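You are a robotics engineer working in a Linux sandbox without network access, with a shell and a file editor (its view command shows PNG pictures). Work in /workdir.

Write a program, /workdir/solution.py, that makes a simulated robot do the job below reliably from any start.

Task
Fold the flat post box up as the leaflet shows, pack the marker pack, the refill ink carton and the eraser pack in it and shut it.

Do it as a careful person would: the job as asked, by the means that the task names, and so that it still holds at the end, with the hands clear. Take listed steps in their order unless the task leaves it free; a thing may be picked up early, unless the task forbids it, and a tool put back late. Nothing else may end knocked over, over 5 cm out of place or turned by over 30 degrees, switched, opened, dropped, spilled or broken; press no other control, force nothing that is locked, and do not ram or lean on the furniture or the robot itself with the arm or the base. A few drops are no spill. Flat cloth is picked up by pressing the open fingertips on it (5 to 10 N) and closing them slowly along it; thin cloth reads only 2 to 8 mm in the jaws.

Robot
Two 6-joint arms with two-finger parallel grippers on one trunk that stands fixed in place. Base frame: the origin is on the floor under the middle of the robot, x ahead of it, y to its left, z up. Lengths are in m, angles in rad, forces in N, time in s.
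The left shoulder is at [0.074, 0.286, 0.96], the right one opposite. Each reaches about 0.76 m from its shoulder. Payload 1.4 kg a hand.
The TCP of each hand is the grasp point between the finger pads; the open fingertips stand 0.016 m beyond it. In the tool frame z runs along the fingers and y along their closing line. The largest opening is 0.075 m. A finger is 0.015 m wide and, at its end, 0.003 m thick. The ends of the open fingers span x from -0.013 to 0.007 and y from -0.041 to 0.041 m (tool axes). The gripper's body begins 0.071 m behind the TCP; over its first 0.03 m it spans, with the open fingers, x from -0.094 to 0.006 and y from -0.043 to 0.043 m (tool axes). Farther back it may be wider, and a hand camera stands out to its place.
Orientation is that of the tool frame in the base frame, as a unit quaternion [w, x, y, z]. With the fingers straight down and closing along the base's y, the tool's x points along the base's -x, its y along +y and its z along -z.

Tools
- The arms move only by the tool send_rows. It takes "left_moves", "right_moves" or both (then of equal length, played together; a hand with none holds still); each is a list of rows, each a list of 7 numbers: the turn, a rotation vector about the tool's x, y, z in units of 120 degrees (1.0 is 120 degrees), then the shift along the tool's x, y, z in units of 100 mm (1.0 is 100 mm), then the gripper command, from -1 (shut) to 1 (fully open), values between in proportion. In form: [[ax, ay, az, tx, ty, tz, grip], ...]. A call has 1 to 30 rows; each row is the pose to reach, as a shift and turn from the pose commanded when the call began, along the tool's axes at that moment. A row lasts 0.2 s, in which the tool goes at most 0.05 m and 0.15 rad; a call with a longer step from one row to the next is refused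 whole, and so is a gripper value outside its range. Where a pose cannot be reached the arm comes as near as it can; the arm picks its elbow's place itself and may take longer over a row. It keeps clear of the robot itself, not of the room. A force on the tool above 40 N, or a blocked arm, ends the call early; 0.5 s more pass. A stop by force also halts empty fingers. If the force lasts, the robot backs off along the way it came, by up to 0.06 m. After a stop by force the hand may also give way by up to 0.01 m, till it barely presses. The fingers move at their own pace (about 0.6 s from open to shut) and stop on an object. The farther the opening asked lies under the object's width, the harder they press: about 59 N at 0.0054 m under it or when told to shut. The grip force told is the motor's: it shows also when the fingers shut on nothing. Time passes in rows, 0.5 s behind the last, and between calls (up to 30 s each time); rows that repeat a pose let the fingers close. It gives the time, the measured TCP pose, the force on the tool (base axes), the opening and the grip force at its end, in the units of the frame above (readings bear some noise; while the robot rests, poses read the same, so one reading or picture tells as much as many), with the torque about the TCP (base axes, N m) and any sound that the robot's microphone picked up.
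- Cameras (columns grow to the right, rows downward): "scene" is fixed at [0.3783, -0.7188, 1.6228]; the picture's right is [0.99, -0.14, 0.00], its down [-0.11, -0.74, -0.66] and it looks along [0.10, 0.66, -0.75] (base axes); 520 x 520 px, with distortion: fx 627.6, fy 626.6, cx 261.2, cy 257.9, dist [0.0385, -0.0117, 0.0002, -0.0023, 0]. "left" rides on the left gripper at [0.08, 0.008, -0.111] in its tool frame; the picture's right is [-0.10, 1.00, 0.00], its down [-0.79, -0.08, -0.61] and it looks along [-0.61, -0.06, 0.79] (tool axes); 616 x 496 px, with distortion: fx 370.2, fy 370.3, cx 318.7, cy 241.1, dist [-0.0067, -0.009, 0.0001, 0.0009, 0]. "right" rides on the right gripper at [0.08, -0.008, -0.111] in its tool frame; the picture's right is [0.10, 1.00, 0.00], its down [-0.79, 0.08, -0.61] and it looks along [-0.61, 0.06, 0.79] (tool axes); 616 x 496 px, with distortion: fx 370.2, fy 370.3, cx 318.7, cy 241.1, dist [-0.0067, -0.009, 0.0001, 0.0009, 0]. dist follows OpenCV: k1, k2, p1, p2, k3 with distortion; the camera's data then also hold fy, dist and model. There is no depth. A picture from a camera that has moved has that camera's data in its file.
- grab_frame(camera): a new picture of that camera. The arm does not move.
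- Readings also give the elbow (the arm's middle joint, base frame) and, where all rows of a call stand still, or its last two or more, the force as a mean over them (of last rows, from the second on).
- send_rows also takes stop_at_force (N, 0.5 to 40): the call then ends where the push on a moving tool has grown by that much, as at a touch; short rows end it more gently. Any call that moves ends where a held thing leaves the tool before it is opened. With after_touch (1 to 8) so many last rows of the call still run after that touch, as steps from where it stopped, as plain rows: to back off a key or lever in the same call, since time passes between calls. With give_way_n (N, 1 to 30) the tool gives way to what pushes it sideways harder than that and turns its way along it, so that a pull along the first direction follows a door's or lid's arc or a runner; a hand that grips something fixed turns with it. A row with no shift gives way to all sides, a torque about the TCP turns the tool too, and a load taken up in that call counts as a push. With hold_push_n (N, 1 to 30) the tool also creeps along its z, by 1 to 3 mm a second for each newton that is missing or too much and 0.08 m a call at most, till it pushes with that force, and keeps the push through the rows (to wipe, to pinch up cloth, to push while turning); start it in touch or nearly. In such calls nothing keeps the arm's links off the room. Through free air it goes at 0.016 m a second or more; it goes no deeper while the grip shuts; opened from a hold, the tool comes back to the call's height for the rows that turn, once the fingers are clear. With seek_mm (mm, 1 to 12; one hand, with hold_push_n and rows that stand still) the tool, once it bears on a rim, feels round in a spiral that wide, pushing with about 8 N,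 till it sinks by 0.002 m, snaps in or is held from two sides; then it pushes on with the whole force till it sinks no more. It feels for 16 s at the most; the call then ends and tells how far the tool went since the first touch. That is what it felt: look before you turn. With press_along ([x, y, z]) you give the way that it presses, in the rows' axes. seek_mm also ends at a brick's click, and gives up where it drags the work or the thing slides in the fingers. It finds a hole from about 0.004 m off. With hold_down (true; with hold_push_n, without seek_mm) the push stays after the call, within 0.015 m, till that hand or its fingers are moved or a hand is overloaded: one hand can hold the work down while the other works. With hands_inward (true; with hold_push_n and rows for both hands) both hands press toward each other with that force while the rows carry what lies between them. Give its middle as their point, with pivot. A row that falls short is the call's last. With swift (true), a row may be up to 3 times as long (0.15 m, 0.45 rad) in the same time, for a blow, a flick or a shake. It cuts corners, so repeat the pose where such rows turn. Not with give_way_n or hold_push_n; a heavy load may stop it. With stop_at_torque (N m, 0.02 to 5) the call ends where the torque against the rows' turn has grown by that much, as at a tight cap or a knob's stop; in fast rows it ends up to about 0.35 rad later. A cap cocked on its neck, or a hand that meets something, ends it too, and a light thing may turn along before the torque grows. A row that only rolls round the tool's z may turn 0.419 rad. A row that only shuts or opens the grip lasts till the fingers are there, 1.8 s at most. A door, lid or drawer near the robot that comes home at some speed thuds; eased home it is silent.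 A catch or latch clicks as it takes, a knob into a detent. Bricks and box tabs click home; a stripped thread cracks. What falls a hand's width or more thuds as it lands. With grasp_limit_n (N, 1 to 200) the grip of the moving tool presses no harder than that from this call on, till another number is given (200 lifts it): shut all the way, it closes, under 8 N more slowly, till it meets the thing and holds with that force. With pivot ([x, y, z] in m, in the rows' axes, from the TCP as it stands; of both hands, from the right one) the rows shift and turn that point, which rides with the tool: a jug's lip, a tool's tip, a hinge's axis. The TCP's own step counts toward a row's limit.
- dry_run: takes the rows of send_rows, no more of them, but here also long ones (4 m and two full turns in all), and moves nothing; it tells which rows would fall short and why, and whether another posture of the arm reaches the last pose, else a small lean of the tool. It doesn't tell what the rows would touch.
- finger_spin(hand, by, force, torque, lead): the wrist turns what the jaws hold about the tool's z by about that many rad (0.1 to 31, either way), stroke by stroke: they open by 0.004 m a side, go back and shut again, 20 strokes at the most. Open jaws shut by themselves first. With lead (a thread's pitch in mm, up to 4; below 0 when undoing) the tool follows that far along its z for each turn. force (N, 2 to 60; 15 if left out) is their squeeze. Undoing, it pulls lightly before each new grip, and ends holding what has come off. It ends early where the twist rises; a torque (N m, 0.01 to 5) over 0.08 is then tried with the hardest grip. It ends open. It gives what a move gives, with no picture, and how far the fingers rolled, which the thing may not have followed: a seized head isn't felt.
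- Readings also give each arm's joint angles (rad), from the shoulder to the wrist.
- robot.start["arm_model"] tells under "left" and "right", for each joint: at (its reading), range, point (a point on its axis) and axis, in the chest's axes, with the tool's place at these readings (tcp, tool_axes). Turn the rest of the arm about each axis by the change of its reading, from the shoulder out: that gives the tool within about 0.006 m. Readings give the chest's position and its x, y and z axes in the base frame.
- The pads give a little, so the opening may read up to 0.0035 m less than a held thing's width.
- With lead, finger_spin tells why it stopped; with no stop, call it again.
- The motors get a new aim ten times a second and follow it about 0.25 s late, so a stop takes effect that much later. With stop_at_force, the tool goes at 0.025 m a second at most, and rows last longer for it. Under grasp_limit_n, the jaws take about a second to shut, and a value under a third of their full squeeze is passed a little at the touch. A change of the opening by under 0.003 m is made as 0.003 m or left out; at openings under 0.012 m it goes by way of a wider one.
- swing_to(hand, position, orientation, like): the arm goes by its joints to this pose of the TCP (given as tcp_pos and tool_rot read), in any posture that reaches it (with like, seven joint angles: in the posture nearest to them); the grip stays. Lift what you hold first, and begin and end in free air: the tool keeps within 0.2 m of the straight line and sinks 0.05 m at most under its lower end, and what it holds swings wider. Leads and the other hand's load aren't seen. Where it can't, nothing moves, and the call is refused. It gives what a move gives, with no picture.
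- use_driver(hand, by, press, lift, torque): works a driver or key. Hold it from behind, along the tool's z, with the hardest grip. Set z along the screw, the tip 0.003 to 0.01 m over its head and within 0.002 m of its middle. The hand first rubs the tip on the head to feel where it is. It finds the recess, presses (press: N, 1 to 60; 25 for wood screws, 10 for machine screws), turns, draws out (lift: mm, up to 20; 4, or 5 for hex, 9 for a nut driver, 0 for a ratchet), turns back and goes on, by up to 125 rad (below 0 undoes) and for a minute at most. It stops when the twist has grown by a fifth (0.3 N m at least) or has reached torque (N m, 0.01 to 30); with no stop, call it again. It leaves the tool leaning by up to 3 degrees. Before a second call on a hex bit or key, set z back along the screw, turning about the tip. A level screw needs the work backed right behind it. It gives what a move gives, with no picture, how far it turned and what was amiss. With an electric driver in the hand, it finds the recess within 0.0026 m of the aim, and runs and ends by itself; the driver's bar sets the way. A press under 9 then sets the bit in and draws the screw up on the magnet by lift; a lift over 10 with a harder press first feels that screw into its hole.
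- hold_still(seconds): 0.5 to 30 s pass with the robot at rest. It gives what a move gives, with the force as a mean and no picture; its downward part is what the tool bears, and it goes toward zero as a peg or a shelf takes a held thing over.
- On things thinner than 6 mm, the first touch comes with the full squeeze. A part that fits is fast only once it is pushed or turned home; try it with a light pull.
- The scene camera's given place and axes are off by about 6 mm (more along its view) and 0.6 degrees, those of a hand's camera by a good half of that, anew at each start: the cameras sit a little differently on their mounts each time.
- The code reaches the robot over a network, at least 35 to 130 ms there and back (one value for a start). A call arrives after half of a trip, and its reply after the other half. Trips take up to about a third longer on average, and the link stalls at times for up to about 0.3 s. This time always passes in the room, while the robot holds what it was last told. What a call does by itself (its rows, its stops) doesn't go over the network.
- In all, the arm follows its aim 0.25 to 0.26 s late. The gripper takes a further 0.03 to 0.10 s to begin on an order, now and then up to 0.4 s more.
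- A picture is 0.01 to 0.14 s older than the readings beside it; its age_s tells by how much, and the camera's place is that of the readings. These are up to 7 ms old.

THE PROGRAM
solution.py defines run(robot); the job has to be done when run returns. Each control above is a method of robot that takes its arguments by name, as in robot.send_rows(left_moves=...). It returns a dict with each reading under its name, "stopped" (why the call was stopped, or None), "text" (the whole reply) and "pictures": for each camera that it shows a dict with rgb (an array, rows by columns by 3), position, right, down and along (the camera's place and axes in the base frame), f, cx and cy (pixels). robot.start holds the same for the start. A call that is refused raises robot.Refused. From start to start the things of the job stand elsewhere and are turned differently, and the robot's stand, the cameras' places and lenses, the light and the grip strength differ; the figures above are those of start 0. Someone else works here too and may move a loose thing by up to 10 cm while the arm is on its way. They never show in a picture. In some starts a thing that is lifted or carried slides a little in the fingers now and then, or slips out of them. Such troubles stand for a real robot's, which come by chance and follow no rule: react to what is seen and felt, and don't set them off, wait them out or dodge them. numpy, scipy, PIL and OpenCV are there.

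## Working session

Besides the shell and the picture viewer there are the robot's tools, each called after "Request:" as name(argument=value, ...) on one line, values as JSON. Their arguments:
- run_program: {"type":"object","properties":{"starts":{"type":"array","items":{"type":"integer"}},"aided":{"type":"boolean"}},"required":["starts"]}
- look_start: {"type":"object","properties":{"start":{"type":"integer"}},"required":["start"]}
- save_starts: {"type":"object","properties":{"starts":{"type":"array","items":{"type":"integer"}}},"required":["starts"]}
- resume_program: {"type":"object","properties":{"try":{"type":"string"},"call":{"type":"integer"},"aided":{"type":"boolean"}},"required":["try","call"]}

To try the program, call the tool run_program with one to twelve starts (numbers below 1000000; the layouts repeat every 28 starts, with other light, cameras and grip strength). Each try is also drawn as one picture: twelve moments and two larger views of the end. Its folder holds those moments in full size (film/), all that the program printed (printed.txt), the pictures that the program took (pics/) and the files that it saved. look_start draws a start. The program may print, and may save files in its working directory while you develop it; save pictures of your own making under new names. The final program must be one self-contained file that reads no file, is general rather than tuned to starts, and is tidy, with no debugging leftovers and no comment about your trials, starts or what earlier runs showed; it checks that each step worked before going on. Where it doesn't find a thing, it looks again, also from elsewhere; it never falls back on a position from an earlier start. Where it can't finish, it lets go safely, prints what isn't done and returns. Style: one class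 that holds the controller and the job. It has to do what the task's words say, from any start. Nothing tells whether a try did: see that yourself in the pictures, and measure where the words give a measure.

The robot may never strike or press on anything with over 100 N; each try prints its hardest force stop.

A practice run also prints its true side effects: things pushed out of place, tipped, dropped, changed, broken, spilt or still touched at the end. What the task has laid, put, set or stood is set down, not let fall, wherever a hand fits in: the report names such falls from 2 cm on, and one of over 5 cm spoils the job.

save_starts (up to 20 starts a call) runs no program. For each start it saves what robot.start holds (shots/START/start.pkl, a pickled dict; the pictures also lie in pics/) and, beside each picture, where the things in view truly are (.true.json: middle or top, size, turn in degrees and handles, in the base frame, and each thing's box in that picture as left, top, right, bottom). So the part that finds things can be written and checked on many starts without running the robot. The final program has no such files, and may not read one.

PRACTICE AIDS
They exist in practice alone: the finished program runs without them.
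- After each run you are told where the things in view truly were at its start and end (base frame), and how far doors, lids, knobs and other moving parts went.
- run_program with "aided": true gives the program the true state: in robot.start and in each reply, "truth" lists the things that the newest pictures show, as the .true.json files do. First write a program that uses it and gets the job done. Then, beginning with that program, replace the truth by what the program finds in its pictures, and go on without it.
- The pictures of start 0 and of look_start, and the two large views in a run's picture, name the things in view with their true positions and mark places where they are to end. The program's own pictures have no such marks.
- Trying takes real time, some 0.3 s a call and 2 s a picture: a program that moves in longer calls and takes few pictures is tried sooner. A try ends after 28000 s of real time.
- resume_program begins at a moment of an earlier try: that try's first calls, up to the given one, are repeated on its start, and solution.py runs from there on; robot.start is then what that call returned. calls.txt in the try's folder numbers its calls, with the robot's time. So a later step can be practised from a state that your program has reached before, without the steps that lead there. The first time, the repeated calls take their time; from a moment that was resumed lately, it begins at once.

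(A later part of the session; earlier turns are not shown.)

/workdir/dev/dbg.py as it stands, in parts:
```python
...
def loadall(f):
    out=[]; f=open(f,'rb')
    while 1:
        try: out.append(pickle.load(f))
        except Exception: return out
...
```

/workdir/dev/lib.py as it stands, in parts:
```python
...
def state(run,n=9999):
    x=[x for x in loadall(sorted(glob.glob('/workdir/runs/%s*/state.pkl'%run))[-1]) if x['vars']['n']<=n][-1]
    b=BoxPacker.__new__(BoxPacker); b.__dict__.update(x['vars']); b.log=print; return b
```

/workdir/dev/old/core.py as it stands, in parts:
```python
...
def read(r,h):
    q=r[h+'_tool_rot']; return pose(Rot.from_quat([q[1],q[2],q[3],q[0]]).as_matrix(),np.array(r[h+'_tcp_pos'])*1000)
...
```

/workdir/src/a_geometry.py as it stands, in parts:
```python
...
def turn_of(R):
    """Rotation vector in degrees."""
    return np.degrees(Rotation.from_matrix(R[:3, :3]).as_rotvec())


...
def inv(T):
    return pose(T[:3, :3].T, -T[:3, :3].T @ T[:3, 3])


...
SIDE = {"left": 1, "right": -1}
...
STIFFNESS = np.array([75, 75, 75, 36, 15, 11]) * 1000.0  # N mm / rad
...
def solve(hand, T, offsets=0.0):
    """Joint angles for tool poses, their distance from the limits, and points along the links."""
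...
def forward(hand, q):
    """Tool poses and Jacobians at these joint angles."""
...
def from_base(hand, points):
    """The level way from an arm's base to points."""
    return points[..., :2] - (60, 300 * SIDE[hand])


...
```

```bash
cd /workdir; cat > /tmp/t3.py <<'E'
exec(open('/workdir/dev/lib.py').read())
out=[]
for f in sorted(glob.glob('/workdir/runs/099*/state.pkl')):
    S=loadall(f); last={}
    for x in S:
        v=x['vars']
        for h in SIDE:
            T,J=forward(h,x['q'][h]); d=np.linalg.norm((v['sent'][h]-T)[:3,3]); F=np.linalg.norm(v['effort'][h][1:4])
            dq=solve(h,v['sent'][h])[0]-x['q'][h]
            if d>85 and abs(d-last.get(h,0))>3: out.append((round(d),f[-17:-10],v['n'],h[0],round(F),round(np.hypot(*from_base(h,T[:3,3]))),round(np.linalg.norm(turn_of(inv(T)@v['sent'][h]))),np.round(dq*100).astype(int).tolist()))
            last[h]=d
for o in sorted(out)[::-1][:22]: print(o)
S=loadall('/workdir/runs/099_start17/state.pkl')
for n in (195,196,197,543,544,545,546,547):
  for x in S:
    if x['vars']['n']==n:
        h='right'; q=x['q'][h]; T,J=forward(h,q); v=x['vars']
        F=np.array([0,0,-18.,0,0,0]); dq=F@J/STIFFNESS
        print(n,round(x['time'],1),(q*100).round(),round(np.hypot(*from_base(h,T[:3,3]))),T[:3,3].round(),T[:3,2].round(1),v['effort'][h].round()[:4],round(np.linalg.norm((v['sent'][h]-T)[:3,3])),(dq*100).round(),round(np.linalg.norm((J@dq)[:3]))); break
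E
python /tmp/t3.py; sed -n '194,198p;543,548p' runs/099_start17/calls.txt; grep -B6 -A3 '## 197' runs/099_start17/log.txt | cut -c1-200; grep -c 'blocked' runs/09[5-9]*/log.txt
```

```text
(193, 'start17', 218, 'r', 22, 645, 26, [0, 18, 10, 16, 4, 3])
(188, 'start17', 207, 'r', 22, 643, 24, [0, 18, 10, 13, 2, 3])
(187, 'start17', 216, 'r', 22, 647, 24, [0, 18, 9, 14, 3, 2])
(187, 'start17', 192, 'r', 22, 637, 24, [0, 18, 9, 14, 6, -4])
(179, 'start17', 199, 'r', 22, 642, 23, [-1, 17, 9, 13, 4, -5])
(175, 'start17', 214, 'r', 23, 647, 22, [0, 17, 8, 13, 2, 1])
(172, 'start17', 88, 'r', 22, 620, 23, [-1, 17, 9, 13, -5, 0])
(171, 'start17', 212, 'r', 23, 648, 21, [1, 17, 8, 12, 2, 1])
(171, 'start17', 74, 'r', 22, 618, 21, [-1, 18, 10, 10, -3, 0])
(170, 'start14', 153, 'r', 22, 621, 22, [0, 17, 10, 11, 4, -1])
(170, 'start14', 142, 'r', 22, 619, 21, [0, 18, 10, 9, 2, -1])
(169, 'start17', 85, 'r', 22, 619, 22, [-1, 17, 9, 12, -5, 0])
(168, 'start17', 24, 'r', 22, 597, 23, [0, 17, 8, 13, 0, 4])
(167, 'start17', 36, 'r', 22, 599, 23, [-1, 17, 8, 14, 0, 3])
(166, 'start19', 215, 'r', 22, 593, 23, [0, 17, 8, 15, 3, -1])
(164, 'start17', 83, 'r', 22, 620, 21, [-1, 17, 9, 11, -6, 1])
(162, 'start19', 196, 'r', 22, 590, 22, [0, 17, 8, 13, 3, -1])
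(161, 'start14', 151, 'r', 22, 622, 20, [0, 17, 8, 9, 6, -2])
(160, 'start19', 209, 'r', 22, 594, 22, [0, 17, 8, 13, 3, -1])
(160, 'start17', 34, 'r', 22, 600, 21, [-2, 17, 7, 13, 2, 3])
(159, 'start14', 79, 'r', 22, 592, 21, [-4, 17, 8, 12, -9, 3])
(157, 'start19', 185, 'r', 22, 587, 20, [0, 17, 8, 11, 2, -1])
195 472.2 [111. 114. 112.  25. 162. 179.] 638 [313. 286. 768.] [ 0.3  0.5 -0.8] [  0.   0.   0. -22.] 187 [ 0. 15.  9.  8.  3. -4.] 156
196 473.8 [111. 114. 112.  24. 162. 179.] 638 [313. 286. 768.] [ 0.3  0.5 -0.8] [  0.   0.   0. -22.] 188 [ 0. 15.  9.  8.  3. -4.] 156
197 476.4 [111. 113. 111.  24. 163. 179.] 646 [318. 293. 782.] [ 0.3  0.5 -0.8] [0. 0. 0. 0.] 0 [ 0. 15.  9.  8.  3. -4.] 160
544 1296.5 [ 109.   93.  116.   68.  143. -184.] 576 [343. 202. 826.] [ 0.   0.4 -0.9] [75.  0.  0.  0.] 4 [ 0. 13.  8.  5. -2.  3.] 121
545 1300.8 [ 111.  113.   96.   68.  146. -182.] 603 [350. 229. 784.] [ 0.1  0.4 -0.9] [75.  0.  0.  0.] 0 [ 0. 14.  8.  5. -3.  3.] 131
547 1304.4 [ 112.  113.   96.   67.  148. -181.] 603 [351. 228. 783.] [ 0.1  0.4 -0.9] [75.  0.  0.  0.] 0 [ 0. 14.  8.  5. -3.  3.] 131
194 470.8 s grab_frame
195 472.2 s send_rows
196 473.8 s send_rows
197 476.4 s send_rows
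198 476.5 s grab_frame
543 1293.4 s grab_frame
544 1296.5 s send_rows
545 1300.8 s send_rows
546 1300.9 s grab_frame
547 1304.4 s send_rows
548 1304.5 s grab_frame
way right back ear left [-0. -0. -1.]
169 == right back ear
175 look l 0.80  [-2. -4. -1.] rs=82(86) rbe=87(87)
carry to [ 335.  296. -100.] left 16 8 
way front left [ 0.2 -0.  -1. ] [28.4  0. ] [-0.4  0.3 -0.9]
195 == front
  ## 197 ['stopped in row 8 (right hand): the arm was blocked (hand on something outside); the commanded pose is now the ']
198 push l [-144.1   12.6    5.3] F [-1  1  2] w44/1N [339. 310. -99.] lfe=83 ls=90 lbe=92 rfe=86 rbe=87
200 look l 0.73  [-2. -0. -0.] top=8?(0)
way front left [ 0.2 -0.  -1. ] [28.4  0. ] [-0.6 -0.1 -0.8]
runs/095_start0/log.txt:0
runs/095_start21/log.txt:0
runs/095_start3/log.txt:1
runs/095_start5/log.txt:1
runs/096_start10/log.txt:0
runs/096_start24/log.txt:5
runs/096_start6/log.txt:0
runs/096_start9/log.txt:0
runs/097_start10/log.txt:0
runs/097_start11/log.txt:0
runs/097_start12/log.txt:0
runs/097_start24/log.txt:2
runs/098_start12/log.txt:0
runs/098_start13/log.txt:0
runs/098_start14/log.txt:0
runs/098_start15/log.txt:0
runs/098_start16/log.txt:1
runs/098_start24/log.txt:1
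runs/099_start14/log.txt:0
runs/099_start16/log.txt:0
runs/099_start17/log.txt:3
runs/099_start18/log.txt:0
runs/099_start19/log.txt:0
runs/099_start20/log.txt:0
```

```bash
cd /workdir && wc -l src/*.py && cat src/a_paths.py
```

```text
   352 src/a_geometry.py
    59 src/a_hunt.py
   335 src/a_paths.py
   271 src/b_control.py
   325 src/c_vision.py
   238 src/c_zplan.py
   233 src/d_fold.py
   113 src/e_pack.py
  1926 total

# ---------------------------------------------------------------- strokes of the hands
# Each function gives named lists of waypoints in the box frame for tool axes R.

# One way to do a step; holds are the ways in which the other hand may keep the blank still meanwhile,
# and sequels those in which it may finish the step while the first hand stays where its strokes end.
Way = namedtuple("Way", "name hand strokes keys cost holds sequels")
Hold = namedtuple("Hold", "point R force opening shut", defaults=(0, 0))
HOVER = 55.0
LAST = {"front": "inner", "back": "flap"}  # the panels that end these two chains
PRISE = 9.0  # the push that lifts a flat edge
DWELL = 15  # rows for which a crease is kept bent, so that it springs back less
COUNTER = 0.3  # share of a push that the holding hand leans against
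PACE = {"rock": 5, "prise": 5, "enter": 4, "hold": 9, "bend": 8, "roll": 8, "stand": 8, "press": 4, "release": 16}  # mm a row
AJAR = 85, 55, 57  # back wall, lid and flap when the tucking begins
GRIP_HEIGHT, GRIP_FORCE = 6.0, 14.0  # of the fingertips on the goods
SLOTS = dict(zip(GOODS, (((14, 0), (25, 0)), ((-21, 39), (-23, 39)), ((-22, -44), (-23, -33)))))  # on the way down, at rest
PRESSING = [stance(heading, pitch, lean) for heading in range(0, 360, 30)
            for pitch, lean in ((0, 0), (30, 0), (0, 30), (0, -30), (25, 30), (25, -30), (40, 0))]


def press_holds(points, force):
    return [Hold((*point[:2], CARD), R, force, 0) for point in points for R in PRESSING]


def grip_holds(points, force, heading=0):
    """Grips on a wall with the fingers clear of the back ears."""
    holds = [Hold(point, stance(heading + flip, pitch), force, 36) for point in points for flip in (0, 180) for pitch in (-12, 0, 20, 40)]
    outline = np.linspace(FINGER[[1, 2]], FINGER[[0, 4]], 8).reshape(-1, 3) - TIP * UP
    return [hold for hold in holds if all(u < 50 or z > 51 for u, _, z in outline @ hold.R.T + hold.point)]


FRONT_GRIPS = grip_holds([(-58, v, 28) for v in (-55, 0, 55)], 8, 90)
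SIDE_GRIPS = grip_holds([(u, 92 * s, 25) for u in (-15, 15) for s in SIDE.values()], 18)
RIM_PRESSES = [Hold((-55.5, v, 53), rot(V, -42) @ stance(heading, pitch), 15, 8, 8)  # clear of the closing lid
               for v in (-40, 0, 40) for heading in (90, -90) for pitch in (0, 15, 30)]
BASE_PRESSES = [hold for hold in press_holds([(20, v) for v in (-30, 0, 30)], 21)  # clear of the upright lid
                if ((BODY_BALLS[:, :3] - TIP * UP) @ hold.R[0] + BODY_BALLS[:, 3]).max() < 50]


def clear_of_roll(hold):
    """Whether a holding hand stays out of the sweep of the front wall's inner half."""
    balls = np.vstack([FINGER_BALLS, BODY_BALLS])
    u, v, z = ((balls[:, :3] - TIP * UP) @ hold.R.T + hold.point).T
    return (np.maximum(np.abs(v) - 89, np.hypot(u + 58, z - 50) - 48) > balls[:, 3]).all()


# A side that is held upright stops the front wall; one that leans out lets it pass.
ROLL_GRIPS = list(filter(clear_of_roll, grip_holds([(u, 92 * s, 25) for u in (15, 23) for s in SIDE.values()], 16)))


def key_poses(strokes):
    """A few of the poses that the strokes pass through, with the forces and the openings there."""
    path = sum(strokes.values(), [])
    keys = [shifted(path[0], UP * HOVER)]
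    for T, effort in path:
        if all(np.abs(T - key)[:3].max(0) @ [40, 40, 40, 1] + 3 * np.abs(effort - other)[1:4].max() > 22 for key, other in keys):
            keys.append((T, effort))
    poses, efforts = map(np.array, zip(*keys))
    return poses, efforts[:, 1:4], efforts[:, 0]


def hinge_line(name, along):
    """A point on the hinge of a flat panel, the hinge's axis, the way out and how far the edge is."""
    _, point, axis, _ = PANELS[name]
    out, outline = np.cross(UP, axis), PANELS[LAST.get(name, name)][3]
    return point + along * np.abs(axis), axis, out, dot(outline - point[:2], out[:2]).max()


def holding(point, R, force, opening, shut):
    """Takes a standing wall between the fingers, or sets their tips on the card, and presses down."""
    def at(height, opening, force=0):
        return aim(R, point + height * UP, opening, -UP * force, lead=lowest(R))

    return {"hold": [at(3, opening), at(3, shut)] + [at(0, shut)] * (3 if opening > shut else 1) + [at(0, shut, force)],
            "release": [at(0, shut), at(2, opening), at(4, opening), at(6, opening), shifted(at(6, opening), -60 * R[:, 2])]}


def swinging(which, end, R):
    """Sweeps an ear between the fingers, pinches it and turns it round its corner, nearly up to its side."""
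    away, inward = (-U if end == "front" else U), -SIDE[which] * V

    def turned(angle, opening, height=31, far=46, aside=0):
        Q = rot(np.cross(away, inward), angle)
        return aim(Q @ R, 58.3 * away - 91.5 * inward + Q @ (away * far - inward * aside) + height * UP, opening, lead=lowest(R))

    return {"grip": [turned(26, OPEN, far=11, aside=6), turned(26, 44, far=32), turned(26, 16), turned(26, 0), turned(26, 0)],
            "swing": [turned(angle, 0) for angle in np.linspace(26, 163, 12)] + [turned(163, 0)] * (DWELL if end == "back" else 1),
            "release": [turned(angle, 0) for angle in np.linspace(163, 90, 5)]
            + [turned(90, 24), turned(90, 24), turned(90, 24, 75)]}


def folded(name, **angles):
    """Pose of a panel when the hinges have these angles."""
    return panel_poses([angles.get(hinge, 0) for hinge in HINGES])[NAMES.index(name)]


def with_finger(R, side, point, opening, force=(0, 0, 0)):
    """A waypoint with the tip of the finger that lies toward that side at the point."""
    across = R[:, 1] * np.sign(R[:, 1] @ side)
    return aim(R, point - across * opening / 2, opening, force, np.asarray(point), lowest(R))


def prising(name, along, R):
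    """A finger's heel slides along the table against the edge of a flat panel. As the finger rocks
    onto its toe it takes the edge up; then it swivels under it and rises till the crease gives."""
    hinge, axis, out, length = hinge_line(name, along)

    def at(inside, height, push, down, pitch=0, swivel=8, lean=11):
        Q = rot(UP, swivel * np.sign(np.cross(R[:, 0], out)[2])) @ rot(axis, -lean) @ R @ rot(V, -pitch)
        heel = hinge * [1, 1, 0] + out * (length - inside) + UP * (height + max(0, (HEEL - TOE) * Q[2, 0]))
        return aim(Q, heel - 22 * Q[:, 1] * np.sign(Q[:, 1] @ out), 44, -push * out - down * UP, heel, HEEL)

    rises = [at(3 + 0.7 * height ** 2 / length, height, np.interp(height, (15, 35, 100), (20, 13, 6)),
                np.interp(height, (0, 15), (6, -130 / length)), 26, -10, 24) for height in length * np.array([0, 0.15, 0.4, 0.7])]
    return {"push": [at(-7, 5, 0, 0), at(-7, 0, 0, 3), at(0, 0, 9, 4), at(0, 0, 20, 7)],
            "rock": [at(0, 0, 20, 7), at(0, 0, 20, 6.5, 26)], "prise": rises}


def bending(name, along, R, now):
    """A finger's pad lifts the edge of a side, gets behind it and bends it so far over that it
    springs back to upright."""
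    hinge, axis, out, length = hinge_line(name, along)

    def at(angle, force=(0, 0, 0), drop=0.0, outside=0.0):
        point = hinge + rot(axis, angle) @ (out * length - UP * CARD / 2) - drop * rot(axis, max(angle, 80)) @ out
        return with_finger(rot(axis, -np.interp(angle, (20, 90), (22, 0))) @ R, out, point + out * outside,
                           np.interp(angle, (30, 90), (44, 34)), force)

    def behind(angle, force=5.0):
        way = rot(axis, angle) @ (UP - out * np.interp(angle, (30, 90), (1.2, 0.15)))
        return at(angle, way * force, np.interp(angle, (95, 130), (15, 12)))

    return {"enter": [at(now, drop=-5, outside=14), at(now, drop=15, outside=14), at(now, drop=15)],
            "bend": [behind(angle) for angle in (32, 50, 70, 90, 110, 128, 145, 158) if angle > now + 4],
            "dwell": [behind(158)] * DWELL,
            "release": [behind(133, 2.5), behind(108, 1), at(78, drop=10, outside=4), shifted(at(78, outside=4), 40 * UP)]}


def rolling(along, R, tilt, front, now):
    """The back of one finger pushes the upper half of the front wall over, then straight down, as a wall
    that is pushed in swings the ears into its way. The other finger backs the wall, the sooner the more
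    the hand is tilted, and the jaws squeeze both halves together."""
    def behind(front, over, opening, force=0, ahead=0, tilt=tilt):
        point = apply(chained("inner", front, 0.6 * over, 0.4 * over), (-144 if force else -140, along, 0))
        return with_finger(rot(V, -tilt) @ R, U, point + ahead * U, opening, rot(V, min(front + 0.85 * over, 180)) @ UP * force)

    def backing(u, z, opening, force):
        return with_finger(rot(V, -33) @ R, -U, (u, along, z), opening, force * U)

    if now > 75:
        bend = [backing(-112, 26, OPEN, 0), backing(-85, 30, OPEN, 2), backing(-63, 37, OPEN, 7), backing(-63, 37, 38, 7)]
        roll = [behind(90, 118, 37, 9)]
    else:
        bend = [behind(front, now, 14, 0, -50, 0), behind(front, now, 14, 0, -8, 0), behind(70, now + 8, 30, tilt=0)]
        bend += [behind(90, over, 60, 7, ahead, tilt * min(over / 68, 1)) for over, ahead in ((20, 5), (45, 3), (68, -1), (90, -3))
                 if now + 10 <= over <= max(now + 35, 68)]
        roll = [behind(90, 95, 64 - tilt, 9, -2), behind(90, 118, 48 - tilt / 2, 9)]
    return {"bend": bend, "roll": roll + [behind(90, 135, 31, 9, tilt=tilt / 2)],
            "squeeze": [aim(R, np.array([u, along, 16]), opening, -force * UP, lead=lowest(R))
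                        for u, opening, force in ((-50, 28, 7), (-54, 18, 5), (-58, 0, 2), (-58, 0, 2), (-58, 0, 2))]}


def pinched(name, along, R, first, second, angle, force=(0, 0, 0), opening=0):
    """A waypoint with the last panel of a chain between the fingers."""
    hinge, _, out, _ = hinge_line(name, along)
    T = chained(name, first, second, angle)
    tilt = Rotation.align_vectors([T[:3, 2]], [-out])[0].as_matrix()
    return aim(tilt @ R, apply(T, hinge + 24 * out), opening, force, lead=lowest(R))


def pinching(name, along, R, first, second, now):
    """Brings one finger under the last panel of a chain, and pinches it."""
    hinge, _, out, length = hinge_line(name, along)
    slope = now + (first + second) * ("wing" not in name)
    angle = now - slope + np.interp(slope, (0, 70, 125), (42, 70, 125))
    shut = [pinched(name, along, R, first, second, angle, opening=opening) for opening in (14, 0, 0)]

    def under(far):
        u, v, z = apply(chained(name, first, second, now), hinge + far * out - 13 * UP)
        return with_finger(shut[0][0][:3, :3], out, (u, v, max(z, 0)), 44, -3 * UP * (z < 0))

    return [under(length + 20), under(length - 6)] + shut


def withdrawing(rest):
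    return [rest] + [shifted(rest, -far * rest[0][:3, 2], 36) for far in (0, 4, 60)]


def erecting(along, R, *now):
    """Pulls the front wall upright by its inner half."""
    def held(front, over, force=0):
        return pinched("inner", along, R, front, over / 2, over / 2, rot(V, front) @ (UP - 0.6 * U) * force)

    return {"grip": pinching("inner", along, R, *now), "bend": [held(25, 30, 5), held(60, 15, 5), held(88, 6, 6)],
            "release": withdrawing(held(50, 25))}


def lifting(along, R, *now):
    """Pulls the lid up taut by its flap, which bends the crease of the back wall, then turns the flap in."""
    def held(back, lid, flap, pull=0, press=0):
        return pinched("flap", along, R, back, lid, flap, rot(-V, back + lid) @ U * pull - press * UP)

    return {"grip": pinching("flap", along, R, *now),
            "raise": [held(18, 30, 0, 2), held(22, 50, 0, 5), held(58, 17, 0, 8), held(58, 17, 0, 8)],
            "turn": [held(40, 20, 0), held(10, 12, 60, press=3), held(0, 0, 112, press=5), held(0, 0, 112, press=5)],
            "release": withdrawing(held(5, 7, 60))}


def pulling(name, along, R, back, lid, now):
    """Pinches a wing of the raised lid and turns it up while it lays the lid down. Then
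    one fingertip stands on the lid, and the other closes on the panel and presses it nearly flat."""
    hinge, axis, out, _ = hinge_line(name, along)

    def standing(angle, force, height=0, lever=32):
        span, rise = 58 - lever * np.cos(np.radians(183 - angle)), 32 * np.sin(np.radians(183 - angle)) - 2.2
        return with_finger(rot(axis, np.degrees(np.arctan2(rise, span))) @ R, -out, hinge - 58 * out + UP * (CARD / 2 + height),
                           np.hypot(span, rise), -force * UP - 3.5 * out * (height < 10))

    return {"grip": pinching(name, along, R, back, lid, now),
            "pull": [pinched(name, along, R, back * share, lid * share, max(angle, now), -force * UP)
                     for share, angle, force in ((0.7, 65, 3), (0.35, 85, 5), (0, 112, 5))],
            "bend": [standing(75, 1, 7)],
            "stand": [standing(75, 5), standing(75, 20)],
            "press": [standing(angle, 20) for angle in (100, 120, 135, 150, 170)] + [standing(178, 20, lever=40)] * 3,
            "release": [standing(140, 14), standing(80, 4), standing(80, 0, 65)]}


def shutting(along, R, back, lid):
    """The shut fingers lift the lid by its front corner, then push low on it, so that the back wall
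    stands up before the lid comes down. Later one stands on the table and the other is a fence for the box."""
    def at(back, lid, far, force=0.0, drag=0.3, shift=(0, 0, 0)):
        Q, (u, v, z) = rot(V, 36) @ R, apply(folded("lid", back=back, lid=lid), (109.6 + far, along, 0)) + shift
        return aim(Q, np.array([u, v, max(z, 2)]), 0, rot(-V, back + lid) @ (UP + U * drag) * force, lead=lowest(Q))

    def behind(u, z, opening=OPEN, force=0, tilt=18):
        return with_finger(rot(V, tilt) @ R, U, (u, along, z), opening, -force * (UP + 0.2 * U))

    if back + lid < 65:
        strokes = {"enter": [at(back, lid, 113, shift=(40, 0, 10)), at(back, lid, 113, shift=(26, 0, -16)),
                             at(back, lid, 113, 1, -0.5, (-4, 0, -16))],
                   "raise": [at(max(back, 35), max(lid, 25), 85, 2), at(65, max(lid, 22), 38, 3)]}
    else:
        strokes = {"enter": [at(back, lid, 30, shift=(45, 0, 20)), at(back, lid, 22, shift=(14, 0, 0))],
                   "raise": [at(80, lid, 22, 4)]}
    return {**strokes, "bend": [at(90, max(lid, 28), 36, 6), at(90, max(lid, 45), 38, 7)],
            "slide": [at(90, max(lid, 45), 46, 4), at(87, max(lid, 50), 54, 3, -0.3)],
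            "leave": [behind(55, 100, 0, tilt=36), behind(166, 48)],
            "fence": [behind(166, 12), behind(138, 7), behind(138, 0), behind(138, 0, force=18)]}


def tucking(along, R):
    """The front fingertip turns the flap in till it lies against its pad, and takes it down behind the
    front wall, while the rear one keeps the lid from rising. The pad leaves outward, as it would pull
    the flap up again, and the rear finger takes the lid down and presses it home."""
    def front(point, tilt, inward=0.0, down=0.0, opening=55):
        return with_finger(rot(V, -tilt) @ R, -U, point + along * V, opening, np.array([inward, 0, -down]))

    def rear(z, down=0.0):
        return with_finger(R, U, (-28, along, z), 66, -down * UP)

    return {"touch": [front(flap_spot(*AJAR) + 16 * UP, 18), front(flap_spot(*AJAR) + (1, 0, -4), 18, 0.5, 1.5)],
            "catch": [front(flap_spot(85, 61, 66), 18, 0.5, 3)],
            "bend": [front((-52, 0, 87), 9, 3, 4), front((-42, 0, 82), 1, 5, 5), front((-38, 0, 77), -1, 5.5, 5),
                     front((-41, 0, 66), 6, 5.5, 5), front((-44, 0, 51), 15, 5, 6)],
            "hop": [front((-48, 0, 56), 7, 2, 5, 58), front((-62, 0, 59), -1, 0, 5, 70), front((-74, 0, 58), -4, 0, 6, 74),
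                    front((-80, 0, 66), 0, opening=74), rear(72)],
            "press": [rear(50, 5), rear(50, 9)], "release": [rear(z) for z in (52, 58, 120)]}


def pressing(along, R):
    """The fingertips lie across the top of the doubled front wall and press on it, harder and harder."""
    def at(height, force=0):
        return aim(R, np.array([-56.5, along, 52 + height]), 5, force * (0.15 * U - UP), lead=lowest(R))

    return {"land": [at(12), at(0, 4)], "press": [at(0, force) for force in (12, 16, 21)]}


def chained(name, first, second, angle):
    """Pose of a panel that hangs on two others, for the angles of the three hinges."""
    parent = PANELS[name][0]
    return folded(name, **{PANELS[parent][0]: first, parent: second, name: angle})


def way_of(name, hand, strokes, cost=0.0, holds=(), sequels=()):
    return Way(name, hand, strokes, key_poses(strokes), cost, holds, sequels)


def picking(name, R):
    """Takes one of the goods across its width, in its own frame."""
    def at(z, opening):
        return aim(R, (GRIP_HEIGHT + z + abs(R[2, 1]) * wide / 2.5) * UP, opening)

    wide, pitch = GOODS[name][1] + 22, -np.degrees(R[2, 0])
    lookout = np.array([np.sign(R[0, 0]) * (25 + 2.4 * pitch), -90 * R[1, 2], 80])
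    return {"view": [aim(R @ rot(V, min(pitch, 28)), lookout, OPEN)],
            "reach": [at(42, OPEN), at(26, wide), at(0, wide)], "grip": [at(0, 0)] * 3 + [at(25, 0)],
            "lift": [shifted(at(95, 0), R[:, 2] * (-100, -100, 0))]}


def drawing(name, distance):
    """Draws one of the goods nearer with the fingertips on its top; the frame's x points away from the arm."""
    def at(x, z, force=0):
        return aim(R, np.array([x, 0, GOODS[name][2] + z]), 8, -force * (UP + 0.4 * U), lead=TOE)

    R = stance(0, np.interp(distance, (640, 700), (40, 53)))
    return [at(-8, 45), at(-8, 0), at(-8, 0, 8), at(-65, 0, 8), at(-65, 0), at(-65, 60)]


def placing(name, R):
    """Lowers one of the goods clear of the walls, shifts it to its place and sets it down."""
    def at(place, z, opening=0, force=0):
        return aim(R, np.array([*place, CARD + GRIP_HEIGHT + z]), opening, -force * UP)

    (entry, rest), loose = SLOTS[name], GOODS[name][1] + 7
    return {"lower": [at(entry, 55), at(entry, 5), at(rest, 2), at(rest, 0, 0, 2)],
            "release": [at(rest, 0, loose)] * 3 + [at(rest, 22, loose), at(entry, 60, loose), at((0, 0), 95, OPEN)]}


def firmness(hand, points):
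    """A stretched arm presses less firmly; this counts like room."""
    return np.interp(np.linalg.norm(from_base(hand, points), axis=-1), (590, 625, 640, 740), (50, 16, 8, 0))


def thrust(hand, points, forces):
    """An arm can't push hard straight away from its shoulder and keep its fingertips down; this counts like room."""
    outward = dot(np.asarray(forces)[..., :2], unit(from_base(hand, points)))
    return np.interp(outward, (11, 15, 17, 20), (50, 16, 8, 4))


def flap_spot(back, lid, flap):
    """The place on the flap's outside by which it is tucked in."""
    return apply(chained("flap", back, lid, flap), (246, 0, 0))
```

```bash
cd /workdir && cat src/d_fold.py
```

```text
    # ------------------------------------------------------------ folding

    def flat_ways(self, name):
        """Ways to raise a side, the front or the back. An edge that lies on the table is prised up first."""
        ways, last = [], LAST.get(name, name)
        for along in {"front": (-20, 20), "back": (-40, 0, 40)}.get(name, (-30, 0, 30)):
            hinge, axis, out, length = hinge_line(name, along)
            flat = apply(self.panel(last), hinge + out * length)[2] < (11 if name in LAST else 18)
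            depths = {"front": (50, 70, 90), "back": (45, 65)}.get(name, (125, 150))
            holds = press_holds([hinge + axis * a - out * depth for a in (-20, 0, 20) for depth in depths], 22)
            holds = holds * (not self.packed) + SIDE_GRIPS * (name in LAST)
            for heading, pitch in product(bearing(axis) + [0, 180], (8, 24, 40)):
                R, strokes = stance(heading, pitch), prising(name, along, stance(heading)) if flat else {}
                if name not in LAST:
                    strokes.update(list(bending(name, along, R, 50 if flat else self.angle(name)).items())[int(flat):])
                elif not flat:
                    strokes = (lifting if name == "back" else erecting)(along, R, *self.chain(last))
                elif pitch != 24:
                    continue
                ways += [way_of(name, hand, strokes, abs(pitch - 20) / 100 + abs(along) / 200, holds) for hand in SIDE]
        return ways

    def ear_ways(self, name):
        which, end, _ = name.split()
        holds = press_holds(list(product((85, 150, 205) if end == "front" else (-85, -145), (-60, 0, 60))), 10)
        return [way_of(name, hand, swinging(which, end, stance(heading, pitch)), pitch / 50, FRONT_GRIPS if self.clicks >= 2 else holds)
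                for hand in SIDE for heading in (0, 180) for pitch in (0, 15)]

    def fold_ear(self, way):
        self.fold(way, [PANELS[way.name][0], way.name], (90, 87), (90, 35), (90, -30))

    def shut_ways(self):
        ways = []
        for hand, along in product(SIDE, (-40, 0, 40)):
            tucks = [way_of("flap", OTHER[hand], tucking(along + aside, stance(heading, pitch)), pitch / 5 + abs(aside) / 2)
                     for aside, heading, pitch in product((-15, 0, 15), (90, -90), (0, 15, 30))]
            ways += [way_of("lid", hand, shutting(along, stance(heading, pitch), self.angle("back"), self.angle("lid")),
                            pitch / 100 + abs(along) / 40, RIM_PRESSES, tucks) for heading, pitch in product((90, -90), (0, 25))]
        return ways

    def roll_ways(self, name):
        now, ways = (self.angle("front"), self.angle("top") + self.angle("inner")), []
        for hand, side in product(SIDE, (-1, 1)):
            presses = [way_of("top", OTHER[hand], pressing(-60 * side, rot(V, -inward) @ rot(U, lean * side) @ stance(heading)),
                              abs(inward - 8) / 3 + lean / 8)
                       for heading, inward, lean in product(range(0, 360, 45), (0, 12, 25), (0, 20, 40)) if not (lean and heading % 90)]
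            ways += [way_of(name, hand, rolling(22 * side, stance(heading, pitch), tilt, *now), pitch / 200 + (22 - tilt) / 25,
                            ROLL_GRIPS, presses) for heading, pitch, tilt in product((90, -90), (0, 20, 40), (22, 0))]
        return ways

    def roll(self, way):
        """One hand doubles the front wall over the ears and keeps it so; the other presses its tabs home."""
        hand, squeeze = way.hand, way.strokes["squeeze"]
        self.clicks = 0
        over = self.bend(hand, way.strokes["bend"], 45)
        self.extra[hand] *= 0
        self.tell("over", hand, cam=hand)
        over = over and self.bend(hand, way.strokes["roll"], 25, VERTICAL) and self.fingertips(hand)[2] < 48
        self.extra[hand] *= 0
        self.tell("roll", hand, cam=hand)
        for lower in (0, 5, 8):
            if over and self.opening(hand) > 12 and self.fingertips(hand)[0] > -70:
                self.work(hand, [(pose(p=-lower * UP) @ T, effort) for T, effort in squeeze], 8)
                self.tell("squeeze", hand, cam=hand)
        if (np.abs(self.fingertips(hand)[::2] - (-58, 16)) < (18, 15)).all() and 5.5 < self.opening(hand) < 14:
            self.let_go()
            for shift in (-3, -8, 2, -12, 6):
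                if self.clicks < 2 and 5 < self.opening(hand) < 14:
                    self.press_tabs(way, shift)
        self.retreat(hand, 75)
        self.settle(hand)
        if self.clicks >= 2:
            self.expect_folds(1, front=89.5, top=84, inner=95)
            self.expect_place()
            self.look(hand)
        else:
            outcomes = (52, 40, 55), (52, 10, 15), (89, 80, 98)
            self.refind(*(dict(zip(("front", "top", "inner"), angles)) for angles in outcomes))

    def shut(self):
        """One hand brings the lid over; the other holds the box, then tucks the flap in."""
        outcomes = (88, 96, 84), (87, 76, 80), *product((55, 30, 10), (25, 55), (48,))
        closed, *ajar = (dict(zip(("back", "lid", "flap", *WINGS), (*angles, (92, 7), (92, 7)))) for angles in outcomes)
        for _ in range(6):
            with suppress(RuntimeError):
                self.fold_lid(10)
            self.guesses = ajar
            way = self.prepare(self.shut_ways())
            self.log(self.n, "== shut")
            tuck = self.bring_lid_over(way.hand, way.strokes) and self.catch_flap(way)
            self.move({way.hand: way.strokes["leave"]}, 9)
            home = bool(tuck) and self.tuck_flap(way, tuck)
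            self.refind(*[closed] * home, *ajar)
            if home and self.chain("lid").sum() > 173 and not any(self.spot(name, self.picture) for name in GOODS):
                return
        raise RuntimeError("the lid does not stay shut")

    def chain(self, name):
        """The angles of the hinges that carry a panel."""
        return self.state[FOLDS][CARRIED[NAMES.index(name)]]

    def wing_ways(self, name):
        holds = BASE_PRESSES * (not self.packed) + FRONT_GRIPS
        return [way_of(name, hand, pulling(name, 5, stance(flip, pitch), *self.chain(name)), pitch / 100, holds)
                for hand, flip, pitch in product(SIDE, (0, 180), (5, 22, 38))]

    def fold_wing(self, way):
        self.fold(way, ["back", "lid", way.name], (8, 12, 88), (8, 12, 25))

    def repeat(self, names, ways_for, act, done):
        """Works on these things till each is done. Each further try prefers another way and is judged
        more leniently, and after three tries the box is moved."""
        tried, last = {name: [] for name in names}, None
        while todo := [name for name in names if not done(name, 2 * max(len(tried[name]) - 1, 0))]:
            if max(len(tried[name]) for name in todo) >= 9:
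                raise RuntimeError("failed with the " + " and the ".join(todo))
            options = [[way._replace(cost=way.cost + tried[name].count(i) / 2) for i, way in enumerate(ways_for(name))]
                       for name in todo]
            if last in todo and len(tried[last]) % 3 == 0:
                self.hands_off()
                self.relocate(options[todo.index(last)], (), away=True)
            way = self.prepare(sum(options, []), options if len(todo) > 1 else ())
            last = way.name
            tried[last] += [i for ways in options for i, option in enumerate(ways) if option is way]
            self.log(self.n, "==", way.name)
            act(way)
        self.guesses = ()

    def beyond(self, least, hinge=None):
        return lambda name, slack: self.angle(hinge or name) > least - slack

    def fold_walls(self):
        self.repeat([which + " side" for which in SIDE], self.flat_ways, self.fold_side, self.beyond(80))
        self.repeat([name for name in NAMES if "ear" in name], self.ear_ways, self.fold_ear, self.beyond(76))
        self.repeat(["front"], self.flat_ways, self.fold_end, self.beyond(35))
        self.repeat(["inner"], self.roll_ways, self.roll, lambda *_: self.clicks >= 2)

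    def fold_lid(self, slack=0):
        self.repeat(["back"], self.flat_ways, self.fold_end, self.beyond(42 - slack, "flap"))
        self.repeat(WINGS, self.wing_ways, self.fold_wing, self.beyond(84 - slack))

    def bring_lid_over(self, hand, strokes):
        self.work(hand, strokes["enter"] + strokes["raise"], 8)
        self.bend(hand, strokes["bend"], 30)
        self.reading = self.robot.hold_still(seconds=6)
        self.tell("half", hand, self.helper)
        self.extra[hand] *= 0
        return self.work(hand, strokes["slide"], 6)

    def tuck_flap(self, way, tuck):
        """Returns whether the fingers end up on a lid that is down."""
        hand, strokes, T = tuck.hand, tuck.strokes, way.strokes["fence"][-1][0]
        self.move({way.hand: way.strokes["fence"]}, 9)
        self.helper, self.hold = way.hand, Hold(tuple(apply(T, TIP * UP)), T[:3, :3], 18, OPEN, OPEN)
        self.tell("fence", way.hand, hand)
        self.bend(hand, strokes["bend"], 25, VERTICAL, 5)
        self.tell("tuck", hand)
        self.extra[hand] *= 0
        self.work(hand, strokes["hop"], 8)
        self.tell("hop", hand)
        self.work(hand, strokes["press"], 5)
        self.insist(hand, 2, 20, VERTICAL)
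        self.tell("home", hand)
        home = bool(38 < self.fingertips(hand)[2] < 55)
        self.reading = self.robot.hold_still(seconds=20 if home else 0.5)
        self.work(hand, strokes["release"])
        self.settle(hand)
        return home

    def fold(self, way, hinges, *outcomes):
        """Does a step and looks which outcome it had, if any; the first one is the wanted one."""
        through = self.perform(way.hand, way.strokes)
        self.inspect(way.hand, hinges[-1], *(dict(zip(hinges, angles)) for angles in (*outcomes, ())[::1 if through else -1]))
        if not through:
            self.hands_off()

    def fold_side(self, way):
        ears = [name for name in HINGES if PANELS[name][0] == way.name]
        self.fold(way, [*ears, way.name], (-33, -33, 88), (0, 0, 40))

    def fold_end(self, way):
        hinges = [hinge for hinge in HINGES if carries(hinge, LAST[way.name])]
        if "prise" in way.strokes:
            way.strokes["release"] = [shifted(way.strokes["prise"][-1], height * UP) for height in (0, 50)]
            self.fold(way, hinges, (10, 10, 5), (35, 25, 5))
        else:
            self.fold(way, hinges, (45, 15, 8) if way.name == "front" else (8, 10, 50), self.chain(hinges[-1]) + 10)

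    def press_tabs(self, way, shift):
        """The inner half of the wall can sink into its slots whenever the jaws that hold it ease off."""
        hand, presser = way.hand, OTHER[way.hand]
        # The jaws have the wall in their middle, and so tell where it is.
        self.expect_place(4, self.state[PLACE] + self.box[:3, 0] * (self.fingertips(hand)[0] + 58))
        self.expect_folds(4, front=89, top=72, inner=108, **{f"{which} {part}": 89 for which in SIDE for part in ("side", "front ear")})
        strokes = self.sequel(way, self.box)[0].strokes
        if not self.approach(presser, strokes, 35, blind=True):
            return
        frame = self.box @ pose(p=shift * U)
        self.move({presser: strokes["land"]}, 6, frame)
        self.tell("land", presser, cam=hand)
        for waypoint in strokes["press"]:
            if self.clicks < 2 and self.fingertips(presser)[2] > 36 and self.move({presser: [waypoint]}, 6, frame):
                self.set_jaws(hand, 13)
                self.tell("seat", presser, hand, cam=hand)
                if self.clicks < 2:
                    self.set_jaws(hand, 0)
        self.move({presser: [shifted((self.tool(presser), self.effort[presser]), height * UP) for height in (3, 55)]})
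        self.settle(presser)

    def catch_flap(self, way):
        """The hand that held the box takes the lid over by its flap. Returns the way in which it does."""
        self.tell("slid", way.hand, self.helper)
        self.let_go()
        u, _, z = self.fingertips(way.hand)
        self.expect_place(3)
        self.expect_folds(3, back=85, lid=95 - np.degrees(np.arctan2(z - 53, 66 - u)), flap=(self.angle("flap"), 6))
        tuck = self.sequel(way, self.box)[0]
        if not self.approach(tuck.hand, tuck.strokes, 25, guesses=({}, {"back": (88, 3), "lid": (44, 8)})):
            return None
        self.move({tuck.hand: tuck.strokes["touch"]}, 6, self.box @ pose(p=flap_spot(*self.chain("flap")) - flap_spot(*AJAR)))
        self.tell("touch", tuck.hand)
        self.move({tuck.hand: tuck.strokes["catch"]}, 4)
        self.tell("catch", tuck.hand)
        return tuck

    def check_ears(self):
        """A back ear that has been nudged outward would jam the back wall."""
        ears = [which + " back ear" for which in SIDE]
        self.refind(*({ear: (angle, 8) for ear, angle in zip(ears, angles)} for angles in product((88, 60), repeat=2)))
        with suppress(RuntimeError):
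            self.repeat(ears, self.ear_ways, self.fold_ear, self.beyond(82))
```

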